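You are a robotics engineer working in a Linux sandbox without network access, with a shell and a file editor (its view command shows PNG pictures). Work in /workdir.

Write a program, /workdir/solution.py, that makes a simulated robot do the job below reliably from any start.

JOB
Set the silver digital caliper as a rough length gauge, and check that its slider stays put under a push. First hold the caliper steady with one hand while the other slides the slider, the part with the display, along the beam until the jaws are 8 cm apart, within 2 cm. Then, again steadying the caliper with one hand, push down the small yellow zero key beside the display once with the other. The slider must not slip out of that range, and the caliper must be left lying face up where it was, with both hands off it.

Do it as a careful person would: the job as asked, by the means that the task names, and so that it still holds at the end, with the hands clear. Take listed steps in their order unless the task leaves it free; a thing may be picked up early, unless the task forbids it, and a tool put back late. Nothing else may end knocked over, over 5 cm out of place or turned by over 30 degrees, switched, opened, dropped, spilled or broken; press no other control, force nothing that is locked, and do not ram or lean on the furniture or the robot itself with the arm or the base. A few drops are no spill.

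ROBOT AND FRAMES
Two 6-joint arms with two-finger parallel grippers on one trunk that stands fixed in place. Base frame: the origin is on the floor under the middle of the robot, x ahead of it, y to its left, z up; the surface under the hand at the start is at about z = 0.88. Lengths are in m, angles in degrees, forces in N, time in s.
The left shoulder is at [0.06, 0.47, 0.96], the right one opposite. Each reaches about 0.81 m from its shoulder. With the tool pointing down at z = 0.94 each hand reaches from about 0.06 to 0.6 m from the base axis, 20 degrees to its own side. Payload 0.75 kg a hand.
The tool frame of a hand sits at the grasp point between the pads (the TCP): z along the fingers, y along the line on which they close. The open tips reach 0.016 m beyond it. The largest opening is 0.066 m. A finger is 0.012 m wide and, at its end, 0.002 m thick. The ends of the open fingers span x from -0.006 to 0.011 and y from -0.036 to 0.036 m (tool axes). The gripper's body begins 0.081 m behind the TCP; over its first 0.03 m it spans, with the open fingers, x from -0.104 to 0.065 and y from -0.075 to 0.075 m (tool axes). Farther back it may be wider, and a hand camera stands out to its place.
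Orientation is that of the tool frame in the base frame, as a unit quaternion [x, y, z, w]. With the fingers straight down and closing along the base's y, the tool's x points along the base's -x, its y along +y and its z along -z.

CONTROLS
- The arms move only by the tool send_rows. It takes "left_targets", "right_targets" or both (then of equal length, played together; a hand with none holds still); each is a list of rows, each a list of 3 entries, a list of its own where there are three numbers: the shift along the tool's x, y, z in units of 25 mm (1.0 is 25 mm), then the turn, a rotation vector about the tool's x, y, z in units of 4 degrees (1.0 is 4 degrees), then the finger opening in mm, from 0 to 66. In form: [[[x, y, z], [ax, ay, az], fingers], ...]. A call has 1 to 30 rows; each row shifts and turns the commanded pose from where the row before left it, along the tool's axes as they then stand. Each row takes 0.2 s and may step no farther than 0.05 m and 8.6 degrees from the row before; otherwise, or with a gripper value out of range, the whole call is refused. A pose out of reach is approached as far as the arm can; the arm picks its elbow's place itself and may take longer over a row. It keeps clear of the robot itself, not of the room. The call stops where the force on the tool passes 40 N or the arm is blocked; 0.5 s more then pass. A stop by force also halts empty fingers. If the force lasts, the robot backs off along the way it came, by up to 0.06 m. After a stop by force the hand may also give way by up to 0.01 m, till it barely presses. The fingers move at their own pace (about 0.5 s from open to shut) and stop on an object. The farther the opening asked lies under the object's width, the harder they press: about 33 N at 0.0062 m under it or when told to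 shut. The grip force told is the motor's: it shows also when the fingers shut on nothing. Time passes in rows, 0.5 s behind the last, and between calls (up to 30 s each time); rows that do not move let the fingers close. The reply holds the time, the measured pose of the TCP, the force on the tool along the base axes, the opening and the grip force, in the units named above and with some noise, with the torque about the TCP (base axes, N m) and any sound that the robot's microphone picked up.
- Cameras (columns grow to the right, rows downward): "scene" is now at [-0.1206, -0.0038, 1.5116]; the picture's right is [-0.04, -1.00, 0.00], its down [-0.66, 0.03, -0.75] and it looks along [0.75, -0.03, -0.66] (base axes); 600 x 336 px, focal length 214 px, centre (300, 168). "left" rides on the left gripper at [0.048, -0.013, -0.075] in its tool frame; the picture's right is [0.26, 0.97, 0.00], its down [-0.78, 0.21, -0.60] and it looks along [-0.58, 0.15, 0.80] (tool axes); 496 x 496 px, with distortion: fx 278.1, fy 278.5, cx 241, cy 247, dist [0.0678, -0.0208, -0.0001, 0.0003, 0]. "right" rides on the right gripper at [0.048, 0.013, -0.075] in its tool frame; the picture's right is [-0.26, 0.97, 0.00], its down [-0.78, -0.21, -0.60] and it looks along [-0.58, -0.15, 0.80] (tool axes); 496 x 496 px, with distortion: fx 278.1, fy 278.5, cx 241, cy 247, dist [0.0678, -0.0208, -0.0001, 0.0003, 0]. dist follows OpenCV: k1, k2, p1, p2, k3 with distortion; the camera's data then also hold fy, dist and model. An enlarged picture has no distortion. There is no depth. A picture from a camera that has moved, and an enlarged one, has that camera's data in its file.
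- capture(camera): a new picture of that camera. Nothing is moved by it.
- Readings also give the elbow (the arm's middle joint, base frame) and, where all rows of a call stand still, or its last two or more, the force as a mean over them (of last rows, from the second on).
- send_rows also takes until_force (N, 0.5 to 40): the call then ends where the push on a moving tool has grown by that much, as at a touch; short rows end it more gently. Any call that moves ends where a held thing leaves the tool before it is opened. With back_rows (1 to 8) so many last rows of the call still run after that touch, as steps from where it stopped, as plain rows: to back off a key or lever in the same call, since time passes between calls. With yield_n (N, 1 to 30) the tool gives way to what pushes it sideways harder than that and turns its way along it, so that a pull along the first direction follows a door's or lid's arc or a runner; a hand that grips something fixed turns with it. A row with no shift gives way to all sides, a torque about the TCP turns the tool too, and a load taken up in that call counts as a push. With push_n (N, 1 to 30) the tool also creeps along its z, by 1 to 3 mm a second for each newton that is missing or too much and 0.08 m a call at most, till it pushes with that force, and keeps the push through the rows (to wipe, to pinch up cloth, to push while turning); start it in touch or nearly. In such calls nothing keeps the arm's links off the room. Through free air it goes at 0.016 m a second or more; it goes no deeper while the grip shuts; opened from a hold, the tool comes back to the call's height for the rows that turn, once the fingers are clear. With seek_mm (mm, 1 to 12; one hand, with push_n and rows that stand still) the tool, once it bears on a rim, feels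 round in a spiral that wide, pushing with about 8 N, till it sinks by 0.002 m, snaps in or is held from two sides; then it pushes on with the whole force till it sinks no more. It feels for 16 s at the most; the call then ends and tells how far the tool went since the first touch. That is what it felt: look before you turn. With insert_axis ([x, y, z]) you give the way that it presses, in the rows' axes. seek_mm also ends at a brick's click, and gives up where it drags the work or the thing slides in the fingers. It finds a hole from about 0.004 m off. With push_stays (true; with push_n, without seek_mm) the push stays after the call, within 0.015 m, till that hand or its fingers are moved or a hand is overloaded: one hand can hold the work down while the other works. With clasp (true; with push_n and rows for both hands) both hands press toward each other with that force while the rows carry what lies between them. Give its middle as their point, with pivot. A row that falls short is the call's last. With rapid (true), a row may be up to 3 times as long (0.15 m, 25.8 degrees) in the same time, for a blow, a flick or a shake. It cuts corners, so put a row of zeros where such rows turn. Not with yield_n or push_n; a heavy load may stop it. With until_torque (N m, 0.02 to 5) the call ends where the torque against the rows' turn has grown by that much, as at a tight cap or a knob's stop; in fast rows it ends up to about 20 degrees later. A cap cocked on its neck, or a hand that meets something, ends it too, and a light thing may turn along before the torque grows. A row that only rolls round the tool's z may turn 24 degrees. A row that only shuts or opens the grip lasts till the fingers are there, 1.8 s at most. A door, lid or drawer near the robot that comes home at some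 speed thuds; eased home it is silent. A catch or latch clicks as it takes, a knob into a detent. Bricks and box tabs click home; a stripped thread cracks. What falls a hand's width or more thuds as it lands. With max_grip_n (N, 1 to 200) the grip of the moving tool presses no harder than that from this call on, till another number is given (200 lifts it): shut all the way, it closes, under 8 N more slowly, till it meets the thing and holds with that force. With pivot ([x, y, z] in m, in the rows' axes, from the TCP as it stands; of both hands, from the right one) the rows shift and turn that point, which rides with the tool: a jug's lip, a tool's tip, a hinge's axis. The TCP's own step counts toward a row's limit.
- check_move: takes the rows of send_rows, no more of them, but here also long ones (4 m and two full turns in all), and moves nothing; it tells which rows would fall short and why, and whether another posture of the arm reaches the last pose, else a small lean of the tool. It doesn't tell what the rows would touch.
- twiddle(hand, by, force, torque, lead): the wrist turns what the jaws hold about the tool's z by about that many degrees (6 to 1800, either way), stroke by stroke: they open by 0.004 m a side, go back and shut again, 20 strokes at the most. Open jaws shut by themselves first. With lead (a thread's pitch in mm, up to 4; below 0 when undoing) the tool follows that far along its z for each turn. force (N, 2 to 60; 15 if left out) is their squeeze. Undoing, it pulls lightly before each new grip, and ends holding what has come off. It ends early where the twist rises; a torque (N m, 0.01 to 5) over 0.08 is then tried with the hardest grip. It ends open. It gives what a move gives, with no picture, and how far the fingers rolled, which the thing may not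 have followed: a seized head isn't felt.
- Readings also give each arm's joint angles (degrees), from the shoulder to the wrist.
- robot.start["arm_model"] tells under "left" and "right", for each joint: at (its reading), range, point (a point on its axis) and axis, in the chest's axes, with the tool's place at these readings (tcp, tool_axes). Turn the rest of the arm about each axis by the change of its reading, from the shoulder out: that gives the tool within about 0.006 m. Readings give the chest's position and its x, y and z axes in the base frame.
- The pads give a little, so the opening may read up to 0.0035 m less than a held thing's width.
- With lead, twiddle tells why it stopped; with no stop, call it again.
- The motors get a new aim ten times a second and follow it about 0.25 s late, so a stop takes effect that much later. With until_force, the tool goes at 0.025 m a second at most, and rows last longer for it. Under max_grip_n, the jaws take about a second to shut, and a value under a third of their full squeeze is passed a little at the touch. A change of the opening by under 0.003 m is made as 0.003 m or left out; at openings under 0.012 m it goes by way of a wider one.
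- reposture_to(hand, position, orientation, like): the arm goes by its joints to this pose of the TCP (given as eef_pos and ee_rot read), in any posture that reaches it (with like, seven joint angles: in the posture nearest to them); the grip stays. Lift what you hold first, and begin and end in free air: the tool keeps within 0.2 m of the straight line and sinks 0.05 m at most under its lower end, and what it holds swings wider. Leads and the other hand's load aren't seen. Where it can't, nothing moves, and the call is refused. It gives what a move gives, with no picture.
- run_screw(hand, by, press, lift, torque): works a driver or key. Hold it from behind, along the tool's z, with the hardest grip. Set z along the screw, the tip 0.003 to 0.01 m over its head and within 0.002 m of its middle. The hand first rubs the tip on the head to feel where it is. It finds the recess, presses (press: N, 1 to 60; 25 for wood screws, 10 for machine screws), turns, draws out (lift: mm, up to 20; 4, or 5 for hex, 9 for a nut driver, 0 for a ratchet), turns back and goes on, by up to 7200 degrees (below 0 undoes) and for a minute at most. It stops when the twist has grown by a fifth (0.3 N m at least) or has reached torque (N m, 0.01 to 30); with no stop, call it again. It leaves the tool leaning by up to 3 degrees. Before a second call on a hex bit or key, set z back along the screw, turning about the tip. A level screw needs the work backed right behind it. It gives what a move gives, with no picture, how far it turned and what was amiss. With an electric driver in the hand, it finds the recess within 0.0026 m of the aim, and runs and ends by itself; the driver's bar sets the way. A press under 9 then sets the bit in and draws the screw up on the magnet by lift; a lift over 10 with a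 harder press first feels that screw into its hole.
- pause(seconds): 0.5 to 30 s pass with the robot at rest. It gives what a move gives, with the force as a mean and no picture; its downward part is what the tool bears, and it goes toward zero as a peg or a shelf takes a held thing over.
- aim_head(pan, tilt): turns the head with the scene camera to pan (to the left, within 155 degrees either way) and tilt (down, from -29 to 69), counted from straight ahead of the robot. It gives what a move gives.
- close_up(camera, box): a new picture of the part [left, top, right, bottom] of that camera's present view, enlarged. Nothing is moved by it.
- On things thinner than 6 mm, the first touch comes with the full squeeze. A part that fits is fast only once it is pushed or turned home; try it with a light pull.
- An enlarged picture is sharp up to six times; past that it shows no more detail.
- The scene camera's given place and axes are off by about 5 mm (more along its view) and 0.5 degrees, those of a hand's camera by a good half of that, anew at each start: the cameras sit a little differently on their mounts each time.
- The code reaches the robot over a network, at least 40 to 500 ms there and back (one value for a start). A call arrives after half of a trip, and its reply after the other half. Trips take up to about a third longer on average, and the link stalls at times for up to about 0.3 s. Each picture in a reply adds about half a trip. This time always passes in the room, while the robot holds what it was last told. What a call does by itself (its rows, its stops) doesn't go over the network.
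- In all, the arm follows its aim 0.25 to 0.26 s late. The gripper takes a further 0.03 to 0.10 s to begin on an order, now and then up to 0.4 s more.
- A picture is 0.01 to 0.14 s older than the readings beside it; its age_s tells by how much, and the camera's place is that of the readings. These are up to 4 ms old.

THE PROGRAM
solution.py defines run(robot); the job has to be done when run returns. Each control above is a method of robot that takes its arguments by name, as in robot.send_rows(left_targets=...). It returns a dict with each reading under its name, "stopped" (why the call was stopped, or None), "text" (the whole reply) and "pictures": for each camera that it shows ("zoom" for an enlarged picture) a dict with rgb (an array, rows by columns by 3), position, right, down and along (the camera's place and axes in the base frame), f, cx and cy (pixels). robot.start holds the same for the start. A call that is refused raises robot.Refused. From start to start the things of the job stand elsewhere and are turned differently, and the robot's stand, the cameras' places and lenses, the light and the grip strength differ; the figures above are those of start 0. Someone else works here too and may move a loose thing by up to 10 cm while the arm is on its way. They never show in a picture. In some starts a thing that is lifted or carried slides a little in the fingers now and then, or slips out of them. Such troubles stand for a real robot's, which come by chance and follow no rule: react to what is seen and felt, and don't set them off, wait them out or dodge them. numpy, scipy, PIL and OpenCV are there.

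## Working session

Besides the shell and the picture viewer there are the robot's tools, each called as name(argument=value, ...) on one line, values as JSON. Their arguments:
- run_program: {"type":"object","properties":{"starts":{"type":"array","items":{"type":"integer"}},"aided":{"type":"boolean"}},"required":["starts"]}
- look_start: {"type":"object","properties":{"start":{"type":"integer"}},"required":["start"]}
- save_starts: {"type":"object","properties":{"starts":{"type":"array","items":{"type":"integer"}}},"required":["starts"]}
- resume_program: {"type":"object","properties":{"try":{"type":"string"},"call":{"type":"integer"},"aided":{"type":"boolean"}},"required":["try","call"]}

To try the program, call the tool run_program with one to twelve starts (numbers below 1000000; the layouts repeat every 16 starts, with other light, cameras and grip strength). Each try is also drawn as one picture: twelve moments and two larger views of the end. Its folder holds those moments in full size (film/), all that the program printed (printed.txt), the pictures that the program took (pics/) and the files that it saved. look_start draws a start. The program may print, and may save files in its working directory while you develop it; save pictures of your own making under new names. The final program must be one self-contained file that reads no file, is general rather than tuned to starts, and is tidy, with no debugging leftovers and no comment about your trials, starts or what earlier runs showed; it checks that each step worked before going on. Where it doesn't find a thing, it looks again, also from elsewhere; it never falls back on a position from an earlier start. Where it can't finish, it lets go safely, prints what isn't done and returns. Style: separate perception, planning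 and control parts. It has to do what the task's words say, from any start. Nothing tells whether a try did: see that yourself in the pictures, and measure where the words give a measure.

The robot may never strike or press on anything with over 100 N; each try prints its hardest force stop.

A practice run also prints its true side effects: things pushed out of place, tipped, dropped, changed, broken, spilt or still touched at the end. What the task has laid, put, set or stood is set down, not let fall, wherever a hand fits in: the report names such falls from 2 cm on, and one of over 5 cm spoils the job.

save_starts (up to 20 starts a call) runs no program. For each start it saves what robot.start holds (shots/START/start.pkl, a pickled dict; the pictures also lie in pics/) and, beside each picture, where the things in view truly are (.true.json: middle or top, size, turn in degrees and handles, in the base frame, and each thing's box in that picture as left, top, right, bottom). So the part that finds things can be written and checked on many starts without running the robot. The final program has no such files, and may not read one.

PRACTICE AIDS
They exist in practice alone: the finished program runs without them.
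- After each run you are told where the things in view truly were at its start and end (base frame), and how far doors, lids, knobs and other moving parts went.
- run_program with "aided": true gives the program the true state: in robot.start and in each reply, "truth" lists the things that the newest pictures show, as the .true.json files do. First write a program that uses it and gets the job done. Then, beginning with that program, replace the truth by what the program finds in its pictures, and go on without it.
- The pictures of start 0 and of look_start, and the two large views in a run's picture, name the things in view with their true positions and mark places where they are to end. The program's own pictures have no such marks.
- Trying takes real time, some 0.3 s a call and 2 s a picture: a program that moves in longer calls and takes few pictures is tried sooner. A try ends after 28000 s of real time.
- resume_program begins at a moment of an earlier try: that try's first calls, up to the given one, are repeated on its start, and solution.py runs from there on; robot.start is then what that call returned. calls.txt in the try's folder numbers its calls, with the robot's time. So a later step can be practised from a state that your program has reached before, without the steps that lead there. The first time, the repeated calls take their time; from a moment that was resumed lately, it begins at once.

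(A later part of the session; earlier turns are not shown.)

run_program(starts=[64,65,66,67,68,69,70,71])

```text
start 64: the program ran to its end; ended at 124 s after 68 calls; force stops 0; side effects: none; picture: runs/026_start64/film.png
truly, at the start (base frame, m): digital caliper middle [0.429, 0.016, 0.884], turned -91.0 degrees; caliper slider middle [0.441, 0.093, 0.889], slid to -0.0 (shut 0.0, open 0.15); caliper zero key middle [0.432, 0.09, 0.896], slid to -0.0 (shut 0.0, open 0.001); caliper power key middle [0.432, 0.11, 0.897], slid to -0.0 (shut 0.0, open 0.001); steel block middle [0.595, 0.21, 0.89], turned -90.0 degrees; aluminium block middle [0.59, 0.295, 0.895], turned -90.0 degrees
truly, at the end (base frame, m): digital caliper middle [0.432, 0.016, 0.885], turned -92.0 degrees; caliper slider middle [0.443, 0.012, 0.888], slid to 0.08 (shut 0.0, open 0.15); caliper zero key middle [0.434, 0.01, 0.896], slid to -0.0 (shut 0.0, open 0.001); aluminium block middle [0.59, 0.295, 0.895], turned -90.0 degrees; caliper power key middle [0.434, 0.03, 0.896], slid to -0.0 (shut 0.0, open 0.001); steel block middle [0.595, 0.21, 0.89], turned -90.0 degrees; vise knob middle [0.62, 0.41, 0.913], turned to -0.0 degrees (shut 0.0, open 360.0); caliper lock screw middle [0.464, 0.02, 0.885], turned to 0.0 degrees (shut 0.0, open 180.0); flange nut middle [0.639, -0.25, 0.89], turned 77.0 degrees
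truly, parts that move: caliper slider slides from 0 (shut) to 150 (open) mm: -0 at the start, -0 to 80 on the way, 80 at the end; caliper zero key slides from 0 (shut) to 1 (open) mm: -0 at the start, -0 to 1 on the way, -0 at the end; caliper power key slides from 0 (shut) to 1 (open) mm: -0 at the start, -0 to -0 on the way, -0 at the end; vise knob turns from 0 (shut) to 360 (open) degrees: -0 at the start, -0 to -0 on the way, -0 at the end; short bolt's clamp plate slides from 0 (shut) to 66 (open) mm: 11 at the start, 11 to 11 on the way, 11 at the end; pink grinding wheel turns from 0 (shut) to 360 (open) degrees: -0 at the start, -0 to -0 on the way, -0 at the end; caliper lock screw turns from 0 (shut) to 180 (open) degrees: 0 at the start, 0 to 0 on the way, 0 at the end
Done: the zero key is pressed and the jaws stay 80 mm apart.

start 65: the program ran to its end; ended at 119 s after 68 calls; force stops 0; side effects: none; picture: runs/026_start65/film.png
truly, at the start (base frame, m): digital caliper middle [0.367, -0.063, 0.884], turned -95.0 degrees; caliper slider middle [0.384, 0.012, 0.889], slid to -0.0 (shut 0.0, open 0.15); caliper zero key middle [0.375, 0.01, 0.896], slid to -0.0 (shut 0.0, open 0.001); caliper power key middle [0.377, 0.03, 0.897], slid to -0.0 (shut 0.0, open 0.001); caliper lock screw middle [0.406, 0.018, 0.886], turned to 0.0 degrees (shut 0.0, open 180.0); steel block middle [0.595, 0.16, 0.89], turned -90.0 degrees; aluminium block middle [0.59, 0.245, 0.895], turned -90.0 degrees; short clamp bolt middle [0.642, -0.284, 0.891], turned 77.0 degrees; flange nut middle [0.639, -0.3, 0.89], turned 77.0 degrees; short bolt's clamp plate middle [0.66, -0.268, 0.892], slid to 0.011 (shut 0.0, open 0.066)
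truly, at the end (base frame, m): digital caliper middle [0.366, -0.063, 0.885], turned -98.0 degrees; caliper slider middle [0.376, -0.068, 0.888], slid to 0.0805 (shut 0.0, open 0.15); caliper zero key middle [0.367, -0.07, 0.896], slid to -0.0 (shut 0.0, open 0.001); caliper power key middle [0.37, -0.05, 0.896], slid to -0.0 (shut 0.0, open 0.001); caliper lock screw middle [0.398, -0.063, 0.885], turned to 0.0 degrees (shut 0.0, open 180.0); aluminium block middle [0.59, 0.245, 0.895], turned -90.0 degrees; vise knob middle [0.62, 0.36, 0.913], turned to -0.0 degrees (shut 0.0, open 360.0); steel block middle [0.595, 0.16, 0.89], turned -90.0 degrees; flange nut middle [0.639, -0.3, 0.89], turned 77.0 degrees; short clamp bolt middle [0.642, -0.284, 0.891], turned 77.0 degrees
truly, parts that move: caliper slider slides from 0 (shut) to 150 (open) mm: -0 at the start, -0 to 80.5 on the way, 80.5 at the end; caliper zero key slides from 0 (shut) to 1 (open) mm: -0 at the start, -0 to 1 on the way, -0 at the end; caliper power key slides from 0 (shut) to 1 (open) mm: -0 at the start, -0 to -0 on the way, -0 at the end; caliper lock screw turns from 0 (shut) to 180 (open) degrees: 0 at the start, 0 to 0 on the way, 0 at the end; short bolt's clamp plate slides from 0 (shut) to 66 (open) mm: 11 at the start, 11 to 11 on the way, 11 at the end; vise knob turns from 0 (shut) to 360 (open) degrees: -0 at the start, -0 to -0 on the way, -0 at the end; vise jaw slides from -40 (shut) to 44 (open) mm: -0 at the start, -0 to -0 on the way, -0 at the end; pink grinding wheel turns from 0 (shut) to 360 (open) degrees: -0 at the start, -0 to -0 on the way, -0 at the end
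Done: the zero key is pressed and the jaws stay 80 mm apart.

start 66: the program ran to its end; ended at 111 s after 68 calls; force stops 0; side effects: none; picture: runs/026_start66/film.png
truly, at the start (base frame, m): digital caliper middle [0.417, 0.014, 0.884], turned -138.0 degrees; caliper slider middle [0.481, 0.058, 0.889], slid to -0.0 (shut 0.0, open 0.15); caliper power key middle [0.488, 0.076, 0.897], slid to -0.0 (shut 0.0, open 0.001); steel block middle [0.595, 0.26, 0.89], turned -90.0 degrees; aluminium block middle [0.59, 0.345, 0.895], turned -90.0 degrees; grinder switch middle [0.686, 0.075, 0.905], turned to -12.0 degrees (shut -12.0, open 12.0); short clamp bolt middle [0.642, -0.184, 0.891], turned 77.0 degrees; flange nut middle [0.639, -0.2, 0.89], turned 77.0 degrees
truly, at the end (base frame, m): digital caliper middle [0.416, 0.016, 0.885], turned -138.0 degrees; caliper slider middle [0.423, 0.009, 0.888], slid to 0.0767 (shut 0.0, open 0.15); caliper zero key middle [0.415, 0.013, 0.896], slid to -0.0 (shut 0.0, open 0.001); aluminium block middle [0.59, 0.345, 0.895], turned -90.0 degrees; caliper power key middle [0.43, 0.027, 0.896], slid to -0.0 (shut 0.0, open 0.001); steel block middle [0.595, 0.26, 0.89], turned -90.0 degrees; caliper lock screw middle [0.443, -0.002, 0.885], turned to 0.0 degrees (shut 0.0, open 180.0); vise knob middle [0.62, 0.46, 0.913], turned to -0.0 degrees (shut 0.0, open 360.0)
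truly, parts that move: caliper slider slides from 0 (shut) to 150 (open) mm: -0 at the start, -0 to 76.7 on the way, 76.7 at the end; caliper power key slides from 0 (shut) to 1 (open) mm: -0 at the start, -0 to -0 on the way, -0 at the end; grinder switch turns from -12 (shut) to 12 (open) degrees: -12 at the start, -12 to -12 on the way, -12 at the end; vise knob turns from 0 (shut) to 360 (open) degrees: -0 at the start, -0 to -0 on the way, -0 at the end; caliper zero key slides from 0 (shut) to 1 (open) mm: -0 at the start, -0 to 1 on the way, -0 at the end; caliper lock screw turns from 0 (shut) to 180 (open) degrees: 0 at the start, 0 to 0 on the way, 0 at the end; short bolt's clamp plate slides from 0 (shut) to 66 (open) mm: 11 at the start, 11 to 11 on the way, 11 at the end; pink grinding wheel turns from 0 (shut) to 360 (open) degrees: -0 at the start, -0 to -0 on the way, -0 at the end
Done: the zero key is pressed and the jaws stay 77 mm apart.

start 67: the program ran to its end; ended at 108 s after 69 calls; force stops 0; side effects: none; picture: runs/026_start67/film.png
truly, at the start (base frame, m): digital caliper middle [0.391, -0.106, 0.884], turned -22.0 degrees; caliper slider middle [0.323, -0.068, 0.889], slid to -0.0 (shut 0.0, open 0.15); caliper zero key middle [0.323, -0.077, 0.896], slid to -0.0 (shut 0.0, open 0.001); caliper power key middle [0.304, -0.07, 0.897], slid to -0.0 (shut 0.0, open 0.001); caliper lock screw middle [0.323, -0.046, 0.886], turned to 0.0 degrees (shut 0.0, open 180.0); steel block middle [0.595, 0.16, 0.89], turned -90.0 degrees; aluminium block middle [0.59, 0.245, 0.895], turned -90.0 degrees; short clamp bolt middle [0.642, -0.284, 0.891], turned 77.0 degrees; flange nut middle [0.639, -0.3, 0.89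], turned 77.0 degrees; short bolt's clamp plate middle [0.66, -0.268, 0.892], slid to 0.011 (shut 0.0, open 0.066)
truly, at the end (base frame, m): digital caliper middle [0.392, -0.107, 0.885], turned -22.0 degrees; caliper slider middle [0.4, -0.099, 0.888], slid to 0.0814 (shut 0.0, open 0.15); caliper zero key middle [0.399, -0.109, 0.896], slid to -0.0 (shut 0.0, open 0.001); caliper power key middle [0.381, -0.101, 0.896], slid to -0.0 (shut 0.0, open 0.001); caliper lock screw middle [0.4, -0.077, 0.885], turned to 0.0 degrees (shut 0.0, open 180.0); aluminium block middle [0.59, 0.245, 0.895], turned -90.0 degrees; vise knob middle [0.62, 0.36, 0.913], turned to -0.0 degrees (shut 0.0, open 360.0); steel block middle [0.595, 0.16, 0.89], turned -90.0 degrees; flange nut middle [0.639, -0.3, 0.89], turned 77.0 degrees; short clamp bolt middle [0.642, -0.284, 0.891], turned 77.0 degrees
truly, parts that move: caliper slider slides from 0 (shut) to 150 (open) mm: -0 at the start, -0 to 81.4 on the way, 81.4 at the end; caliper zero key slides from 0 (shut) to 1 (open) mm: -0 at the start, -0 to 1 on the way, -0 at the end; caliper power key slides from 0 (shut) to 1 (open) mm: -0 at the start, -0 to -0 on the way, -0 at the end; caliper lock screw turns from 0 (shut) to 180 (open) degrees: 0 at the start, 0 to 0 on the way, 0 at the end; short bolt's clamp plate slides from 0 (shut) to 66 (open) mm: 11 at the start, 11 to 11 on the way, 11 at the end; vise knob turns from 0 (shut) to 360 (open) degrees: -0 at the start, -0 to -0 on the way, -0 at the end; vise jaw slides from -40 (shut) to 44 (open) mm: -0 at the start, -0 to -0 on the way, -0 at the end; pink grinding wheel turns from 0 (shut) to 360 (open) degrees: -0 at the start, -0 to -0 on the way, -0 at the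 end
Done: the zero key is pressed and the jaws stay 82 mm apart.

start 68: the program ran to its end; ended at 119 s after 70 calls; force stops 0; side effects: none; picture: runs/026_start68/film.png
truly, at the start (base frame, m): digital caliper middle [0.408, 0.042, 0.884], turned -107.0 degrees; caliper slider middle [0.44, 0.113, 0.889], slid to -0.0 (shut 0.0, open 0.15); caliper power key middle [0.436, 0.131, 0.897], slid to -0.0 (shut 0.0, open 0.001); steel block middle [0.595, 0.26, 0.89], turned -90.0 degrees; aluminium block middle [0.59, 0.345, 0.895], turned -90.0 degrees; short clamp bolt middle [0.642, -0.184, 0.891], turned 77.0 degrees; flange nut middle [0.639, -0.2, 0.89], turned 77.0 degrees; grinder switch middle [0.686, 0.075, 0.905], turned to -12.0 degrees (shut -12.0, open 12.0); short bolt's clamp plate middle [0.66, -0.168, 0.892], slid to 0.011 (shut 0.0, open 0.066)
truly, at the end (base frame, m): digital caliper middle [0.411, 0.042, 0.885], turned -109.0 degrees; caliper slider middle [0.419, 0.032, 0.888], slid to 0.0837 (shut 0.0, open 0.15); caliper zero key middle [0.41, 0.032, 0.896], slid to -0.0 (shut 0.0, open 0.001); caliper power key middle [0.416, 0.051, 0.896], slid to -0.0 (shut 0.0, open 0.001); aluminium block middle [0.59, 0.345, 0.895], turned -90.0 degrees; steel block middle [0.595, 0.26, 0.89], turned -90.0 degrees; caliper lock screw middle [0.441, 0.033, 0.885], turned to 0.0 degrees (shut 0.0, open 180.0); vise knob middle [0.62, 0.46, 0.913], turned to -0.0 degrees (shut 0.0, open 360.0)
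truly, parts that move: caliper slider slides from 0 (shut) to 150 (open) mm: -0 at the start, -0 to 83.8 on the way, 83.7 at the end; caliper power key slides from 0 (shut) to 1 (open) mm: -0 at the start, -0 to -0 on the way, -0 at the end; grinder switch turns from -12 (shut) to 12 (open) degrees: -12 at the start, -12 to -12 on the way, -12 at the end; short bolt's clamp plate slides from 0 (shut) to 66 (open) mm: 11 at the start, 11 to 11 on the way, 11 at the end; vise knob turns from 0 (shut) to 360 (open) degrees: -0 at the start, -0 to -0 on the way, -0 at the end; caliper zero key slides from 0 (shut) to 1 (open) mm: -0 at the start, -0 to 1 on the way, -0 at the end; pink grinding wheel turns from 0 (shut) to 360 (open) degrees: -0 at the start, -0 to -0 on the way, -0 at the end; long bolt's clamp plate slides from 0 (shut) to 76 (open) mm: 31.5 at the start, 31.5 to 31.5 on the way, 31.5 at the end
Done: the zero key is pressed and the jaws stay 83 mm apart.

start 69: the program ran to its end; ended at 107 s after 68 calls; force stops 0; side effects: none; picture: runs/026_start69/film.png
truly, at the start (base frame, m): digital caliper middle [0.363, -0.08, 0.884], turned -63.0 degrees; caliper slider middle [0.337, -0.007, 0.889], slid to -0.0 (shut 0.0, open 0.15); caliper zero key middle [0.33, -0.014, 0.896], slid to -0.0 (shut 0.0, open 0.001); caliper power key middle [0.321, 0.004, 0.897], slid to -0.0 (shut 0.0, open 0.001); caliper lock screw middle [0.352, 0.01, 0.886], turned to 0.0 degrees (shut 0.0, open 180.0); flange nut middle [0.589, -0.2, 0.89], turned 77.0 degrees; short clamp bolt middle [0.592, -0.184, 0.891], turned 77.0 degrees; short bolt's clamp plate middle [0.61, -0.168, 0.892], slid to 0.011 (shut 0.0, open 0.066); steel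 block middle [0.545, 0.26, 0.89], turned -90.0 degrees; grinder switch middle [0.636, 0.075, 0.905], turned to -12.0 degrees (shut -12.0, open 12.0); small plastic bag middle [0.656, -0.059, 0.883]; aluminium block middle [0.54, 0.345, 0.895], turned -90.0 degrees; small brass washer middle [0.672, -0.107, 0.883], turned -90.0 degrees; large brass washer middle [0.671, -0.106, 0.881], turned -90.0 degrees; flange nut middle [0.67, -0.302, 0.895], turned -70.0 degrees
truly, at the end (base frame, m): digital caliper middle [0.365, -0.077, 0.885], turned -63.0 degrees; caliper slider middle [0.376, -0.076, 0.888], slid to 0.0808 (shut 0.0, open 0.15); caliper zero key middle [0.369, -0.083, 0.896], slid to -0.0 (shut 0.0, open 0.001); caliper power key middle [0.36, -0.065, 0.896], slid to -0.0 (shut 0.0, open 0.001); aluminium block middle [0.54, 0.345, 0.895], turned -90.0 degrees; caliper lock screw middle [0.391, -0.059, 0.885], turned to 0.0 degrees (shut 0.0, open 180.0); steel block middle [0.545, 0.26, 0.89], turned -90.0 degrees; vise knob middle [0.57, 0.46, 0.913], turned to -0.0 degrees (shut 0.0, open 360.0); flange nut middle [0.589, -0.2, 0.89], turned 77.0 degrees; short clamp bolt middle [0.592, -0.184, 0.891], turned 77.0 degrees; front handwheel grip middle [0.554, -0.558, 0.934], turned to 0.0 degrees (shut 0.0, open 360.0); brass block middle [0.63, 0.355, 0.892], turned -90.0 degrees; short bolt's clamp plate middle [0.61, -0.168, 0.892], slid to 0.011 (shut 0.0, open 0.066)
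truly, parts that move: caliper slider slides from 0 (shut) to 150 (open) mm: -0 at the start, -0 to 80.8 on the way, 80.8 at the end; caliper zero key slides from 0 (shut) to 1 (open) mm: -0 at the start, -0 to 1 on the way, -0 at the end; caliper power key slides from 0 (shut) to 1 (open) mm: -0 at the start, -0 to -0 on the way, -0 at the end; caliper lock screw turns from 0 (shut) to 180 (open) degrees: 0 at the start, 0 to 0 on the way, 0 at the end; short bolt's clamp plate slides from 0 (shut) to 66 (open) mm: 11 at the start, 11 to 11 on the way, 11 at the end; grinder switch turns from -12 (shut) to 12 (open) degrees: -12 at the start, -12 to -12 on the way, -12 at the end; vise knob turns from 0 (shut) to 360 (open) degrees: -0 at the start, -0 to -0 on the way, -0 at the end; front handwheel grip turns from 0 (shut) to 360 (open) degrees: 0 at the start, 0 to 0 on the way, 0 at the end
Done: the zero key is pressed and the jaws stay 81 mm apart.

start 70: the program ran to its end; ended at 132 s after 69 calls; force stops 0; side effects: none; picture: runs/026_start70/film.png
truly, at the start (base frame, m): digital caliper middle [0.408, -0.088, 0.884], turned -45.0 degrees; caliper slider middle [0.361, -0.026, 0.889], slid to -0.0 (shut 0.0, open 0.15); caliper zero key middle [0.356, -0.035, 0.896], slid to -0.0 (shut 0.0, open 0.001); caliper power key middle [0.342, -0.021, 0.897], slid to -0.0 (shut 0.0, open 0.001); caliper lock screw middle [0.369, -0.006, 0.886], turned to 0.0 degrees (shut 0.0, open 180.0); steel block middle [0.595, 0.16, 0.89], turned -90.0 degrees; aluminium block middle [0.59, 0.245, 0.895], turned -90.0 degrees; short clamp bolt middle [0.642, -0.284, 0.891], turned 77.0 degrees; flange nut middle [0.639, -0.3, 0.89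], turned 77.0 degrees; short bolt's clamp plate middle [0.659, -0.269, 0.892], slid to 0.011 (shut 0.0, open 0.066)
truly, at the end (base frame, m): digital caliper middle [0.412, -0.092, 0.885], turned -45.0 degrees; caliper slider middle [0.417, -0.083, 0.888], slid to 0.0745 (shut 0.0, open 0.15); caliper zero key middle [0.413, -0.091, 0.896], slid to -0.0 (shut 0.0, open 0.001); caliper power key middle [0.399, -0.077, 0.896], slid to -0.0 (shut 0.0, open 0.001); caliper lock screw middle [0.426, -0.062, 0.885], turned to 0.0 degrees (shut 0.0, open 180.0); aluminium block middle [0.59, 0.245, 0.895], turned -90.0 degrees; vise knob middle [0.62, 0.359, 0.913], turned to -0.0 degrees (shut 0.0, open 360.0); steel block middle [0.595, 0.16, 0.89], turned -90.0 degrees; flange nut middle [0.639, -0.3, 0.89], turned 77.0 degrees; short clamp bolt middle [0.642, -0.284, 0.891], turned 77.0 degrees
truly, parts that move: caliper slider slides from 0 (shut) to 150 (open) mm: -0 at the start, -0 to 74.5 on the way, 74.5 at the end; caliper zero key slides from 0 (shut) to 1 (open) mm: -0 at the start, -0 to 1 on the way, -0 at the end; caliper power key slides from 0 (shut) to 1 (open) mm: -0 at the start, -0 to -0 on the way, -0 at the end; caliper lock screw turns from 0 (shut) to 180 (open) degrees: 0 at the start, 0 to 0 on the way, 0 at the end; short bolt's clamp plate slides from 0 (shut) to 66 (open) mm: 11 at the start, 11 to 11 on the way, 11 at the end; vise knob turns from 0 (shut) to 360 (open) degrees: -0 at the start, -0 to -0 on the way, -0 at the end; vise jaw slides from -40 (shut) to 44 (open) mm: -0 at the start, -0 to -0 on the way, -0 at the end; pink grinding wheel turns from 0 (shut) to 360 (open) degrees: -0 at the start, -0 to -0 on the way, -0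 at the end
Done: the zero key is pressed and the jaws stay 75 mm apart.

start 71: the program ran to its end; ended at 138 s after 70 calls; force stops 0; side effects: none; picture: runs/026_start71/film.png
truly, at the start (base frame, m): digital caliper middle [0.337, -0.088, 0.884], turned -117.0 degrees; caliper slider middle [0.382, -0.024, 0.889], slid to -0.0 (shut 0.0, open 0.15); caliper power key middle [0.381, -0.005, 0.897], slid to -0.0 (shut 0.0, open 0.001); steel block middle [0.545, 0.21, 0.89], turned -90.0 degrees; aluminium block middle [0.54, 0.295, 0.895], turned -90.0 degrees; grinder switch middle [0.636, 0.025, 0.905], turned to -12.0 degrees (shut -12.0, open 12.0); short clamp bolt middle [0.592, -0.234, 0.891], turned 77.0 degrees; flange nut middle [0.589, -0.25, 0.89], turned 77.0 degrees; short bolt's clamp plate middle [0.61, -0.219, 0.892], slid to 0.011 (shut 0.0, open 0.066)
truly, at the end (base frame, m): digital caliper middle [0.34, -0.088, 0.885], turned -119.0 degrees; caliper slider middle [0.347, -0.097, 0.888], slid to 0.0817 (shut 0.0, open 0.15); caliper zero key middle [0.338, -0.096, 0.896], slid to -0.0 (shut 0.0, open 0.001); caliper lock screw middle [0.369, -0.1, 0.885], turned to 0.0 degrees (shut 0.0, open 180.0); caliper power key middle [0.347, -0.078, 0.896], slid to -0.0 (shut 0.0, open 0.001); aluminium block middle [0.54, 0.295, 0.895], turned -90.0 degrees; steel block middle [0.545, 0.21, 0.89], turned -90.0 degrees; vise knob middle [0.57, 0.409, 0.913], turned to -0.0 degrees (shut 0.0, open 360.0); flange nut middle [0.589, -0.25, 0.89], turned 77.0 degrees; short clamp bolt middle [0.592, -0.234, 0.891], turned 77.0 degrees; short bolt's clamp plate middle [0.61, -0.219, 0.892], slid to 0.011 (shut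 0.0, open 0.066); brass block middle [0.63, 0.305, 0.892], turned -90.0 degrees; vise jaw middle [0.57, 0.539, 0.913], slid to -0.0 (shut -0.04, open 0.044)
truly, parts that move: caliper slider slides from 0 (shut) to 150 (open) mm: -0 at the start, -0 to 81.9 on the way, 81.7 at the end; caliper power key slides from 0 (shut) to 1 (open) mm: -0 at the start, -0 to -0 on the way, -0 at the end; grinder switch turns from -12 (shut) to 12 (open) degrees: -12 at the start, -12 to -12 on the way, -12 at the end; short bolt's clamp plate slides from 0 (shut) to 66 (open) mm: 11 at the start, 11 to 11 on the way, 11 at the end; vise knob turns from 0 (shut) to 360 (open) degrees: -0 at the start, -0 to -0 on the way, -0 at the end; vise jaw slides from -40 (shut) to 44 (open) mm: -0 at the start, -0 to -0 on the way, -0 at the end; front handwheel grip turns from 0 (shut) to 360 (open) degrees: 0 at the start, 0 to 0 on the way, 0 at the end; caliper zero key slides from 0 (shut) to 1 (open) mm: -0 at the start, -0 to 1 on the way, -0 at the end
Done: the zero key is pressed and the jaws stay 82 mm apart.
```

```bash
cd /workdir && python dev/sum.py 026 2>&1 | cut -c1-220
```

```text
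## 026_start64 PLAN right [180. -20.  -0.] 0.2 [ 90. -22. -20.] 0.6 find take meas push meas pres meas let_ find
   push -1/-1/-0.1 -1/0/0.2 -1/2/0.3 -2/2/0.6 -2/2/0.9 -2/2/0.6 -2/2/0.8
   worst 0.68 LOOK23 hand b135/135 h0/0 s120/238 t0/0 st [-0.4  0.5 -0.3 -1.1 -0.9  0.7  0.8] gap 80.0 tip [116.4 -11.5  23.
   maxF 25 heard ['click'] stopped []
## 026_start65 PLAN right [180. -20.  -0.] 0.2 [ 90. -22. -20.] 0.5 find take meas push meas pres meas let_ find
   push -1/-1/0.2 -1/-1/-0.1 -0/-0/-0.3 -1/0/-0.1 -1/1/0.0 -0/0/-0.3 -0/1/-0.4
   worst 0.84 LOOK19 hand b46/46 h0/0 s118/150 t0/0 st [ 0.   0.1 -0.2  0.   0.   0.1 -0.1] gap 66.3 tip [65.8  0.5 -0.3] wa
   maxF 21 heard ['click'] stopped []
## 026_start66 PLAN right [ 0. 25. -0.] 0.3 [ 90. -22. -30.] 1.0 find take meas push meas pres meas let_ find
   push -2/-1/0.7 -1/-1/0.8 -1/-1/0.7 -1/-1/0.5 -1/-0/0.5 -1/-1/0.6 -1/-1/0.3
   worst 0.92 LOOK08 hand b134/134 h23/23 s64/91 t110/110 st [ 0.1  0.2  0.   0.  -0.   0.   0.1] gap 0.6 tip [220.4  -0.6  
   maxF 28 heard ['click'] stopped []
## 026_start67 PLAN right [180.  10.  -0.] 1.7 [ 60. -12. -40.] 1.9 find take meas push meas pres meas let_ find
   push -4/-3/0.2 -4/-1/-1.0 -4/-0/-1.1 -4/-1/-1.1 -4/-1/-1.9 -3/-1/-1.9 -3/-1/-2.4
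   worst 0.86 LOOK23 hand b57/57 h0/0 s203/247 t0/0 st [-0.  -0.3 -0.1  0.8 -0.3  0.3  0.7] gap 79.4 tip [113.2 -13.9  21.3]
   maxF 33 heard ['click'] stopped []
## 026_start68 PLAN right [180. -30.  -0.] 0.6 [ 75. -22.  10.] 0.7 find take meas push meas pres meas let_ find
   push -3/-1/0.1 -3/-1/0.1 -3/-2/0.1 -3/-2/-0.1 -3/-2/0.1 -3/-2/-0.2 -3/-1/-0.1
   worst 0.63 LOOK23 hand b162/162 h0/0 s79/219 t0/0 st [ 0.   0.   0.3 -0.2 -0.4  0.3  0.3] gap 83.6 tip [119.9 -10.7  23.6
   maxF 23 heard ['click'] stopped []
## 026_start69 PLAN right [180. -15.  -0.] 0.1 [ 90. -12. -30.] 0.8 find take meas push meas pres meas let_ find
   push -0/-2/1.4 -1/-2/1.0 -0/-2/-0.1 -0/-1/-0.5 0/-1/-0.5 0/-1/-0.6 0/-1/-0.6
   worst 0.87 LOOK22 hand b70/70 h0/0 s242/290 t0/0 st [-0.   0.2  0.5  0.4 -0.3  0.1  0.1] gap 79.7 tip [112.6 -14.7  48.8]
   maxF 24 heard ['click'] stopped []
## 026_start70 PLAN right [180.   0.  -0.] 0.9 [ 90. -12. -40.] 1.7 find take meas push meas pres meas let_ find
   push 0/-2/-0.4 0/-3/-0.6 0/-2/-0.5 0/-2/-0.6 1/-2/-0.7 0/-1/-0.7 1/-1/-1.0
   worst 0.90 LOOK23 hand b89/89 h0/0 s194/226 t0/0 st [ 0.1 -0.5  0.3  1.3  0.2  0.6  0.6] gap 72.5 tip [107.2 -13.1  21.7]
   maxF 29 heard ['click'] stopped []
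## 026_start71 PLAN right [180. -25.  -0.] 1.6 [105. -22. -20.] 0.8 find take meas push meas pres meas let_ find
   push (-0.2/0.8) (0.5/1.1) -1/-2/0.6 -1/-2/0.5 -1/-1/0.3 -1/-1/0.2 -1/-1/0.1
   worst 0.93 LOOK19 hand b148/148 h0/0 s198/225 t0/0 st [-0.2  0.3 -0.4 -1.  -0.6  0.4  0.8] gap 81.8 tip [117.9 -10.9  23.
   maxF 28 heard ['click'] stopped []
```

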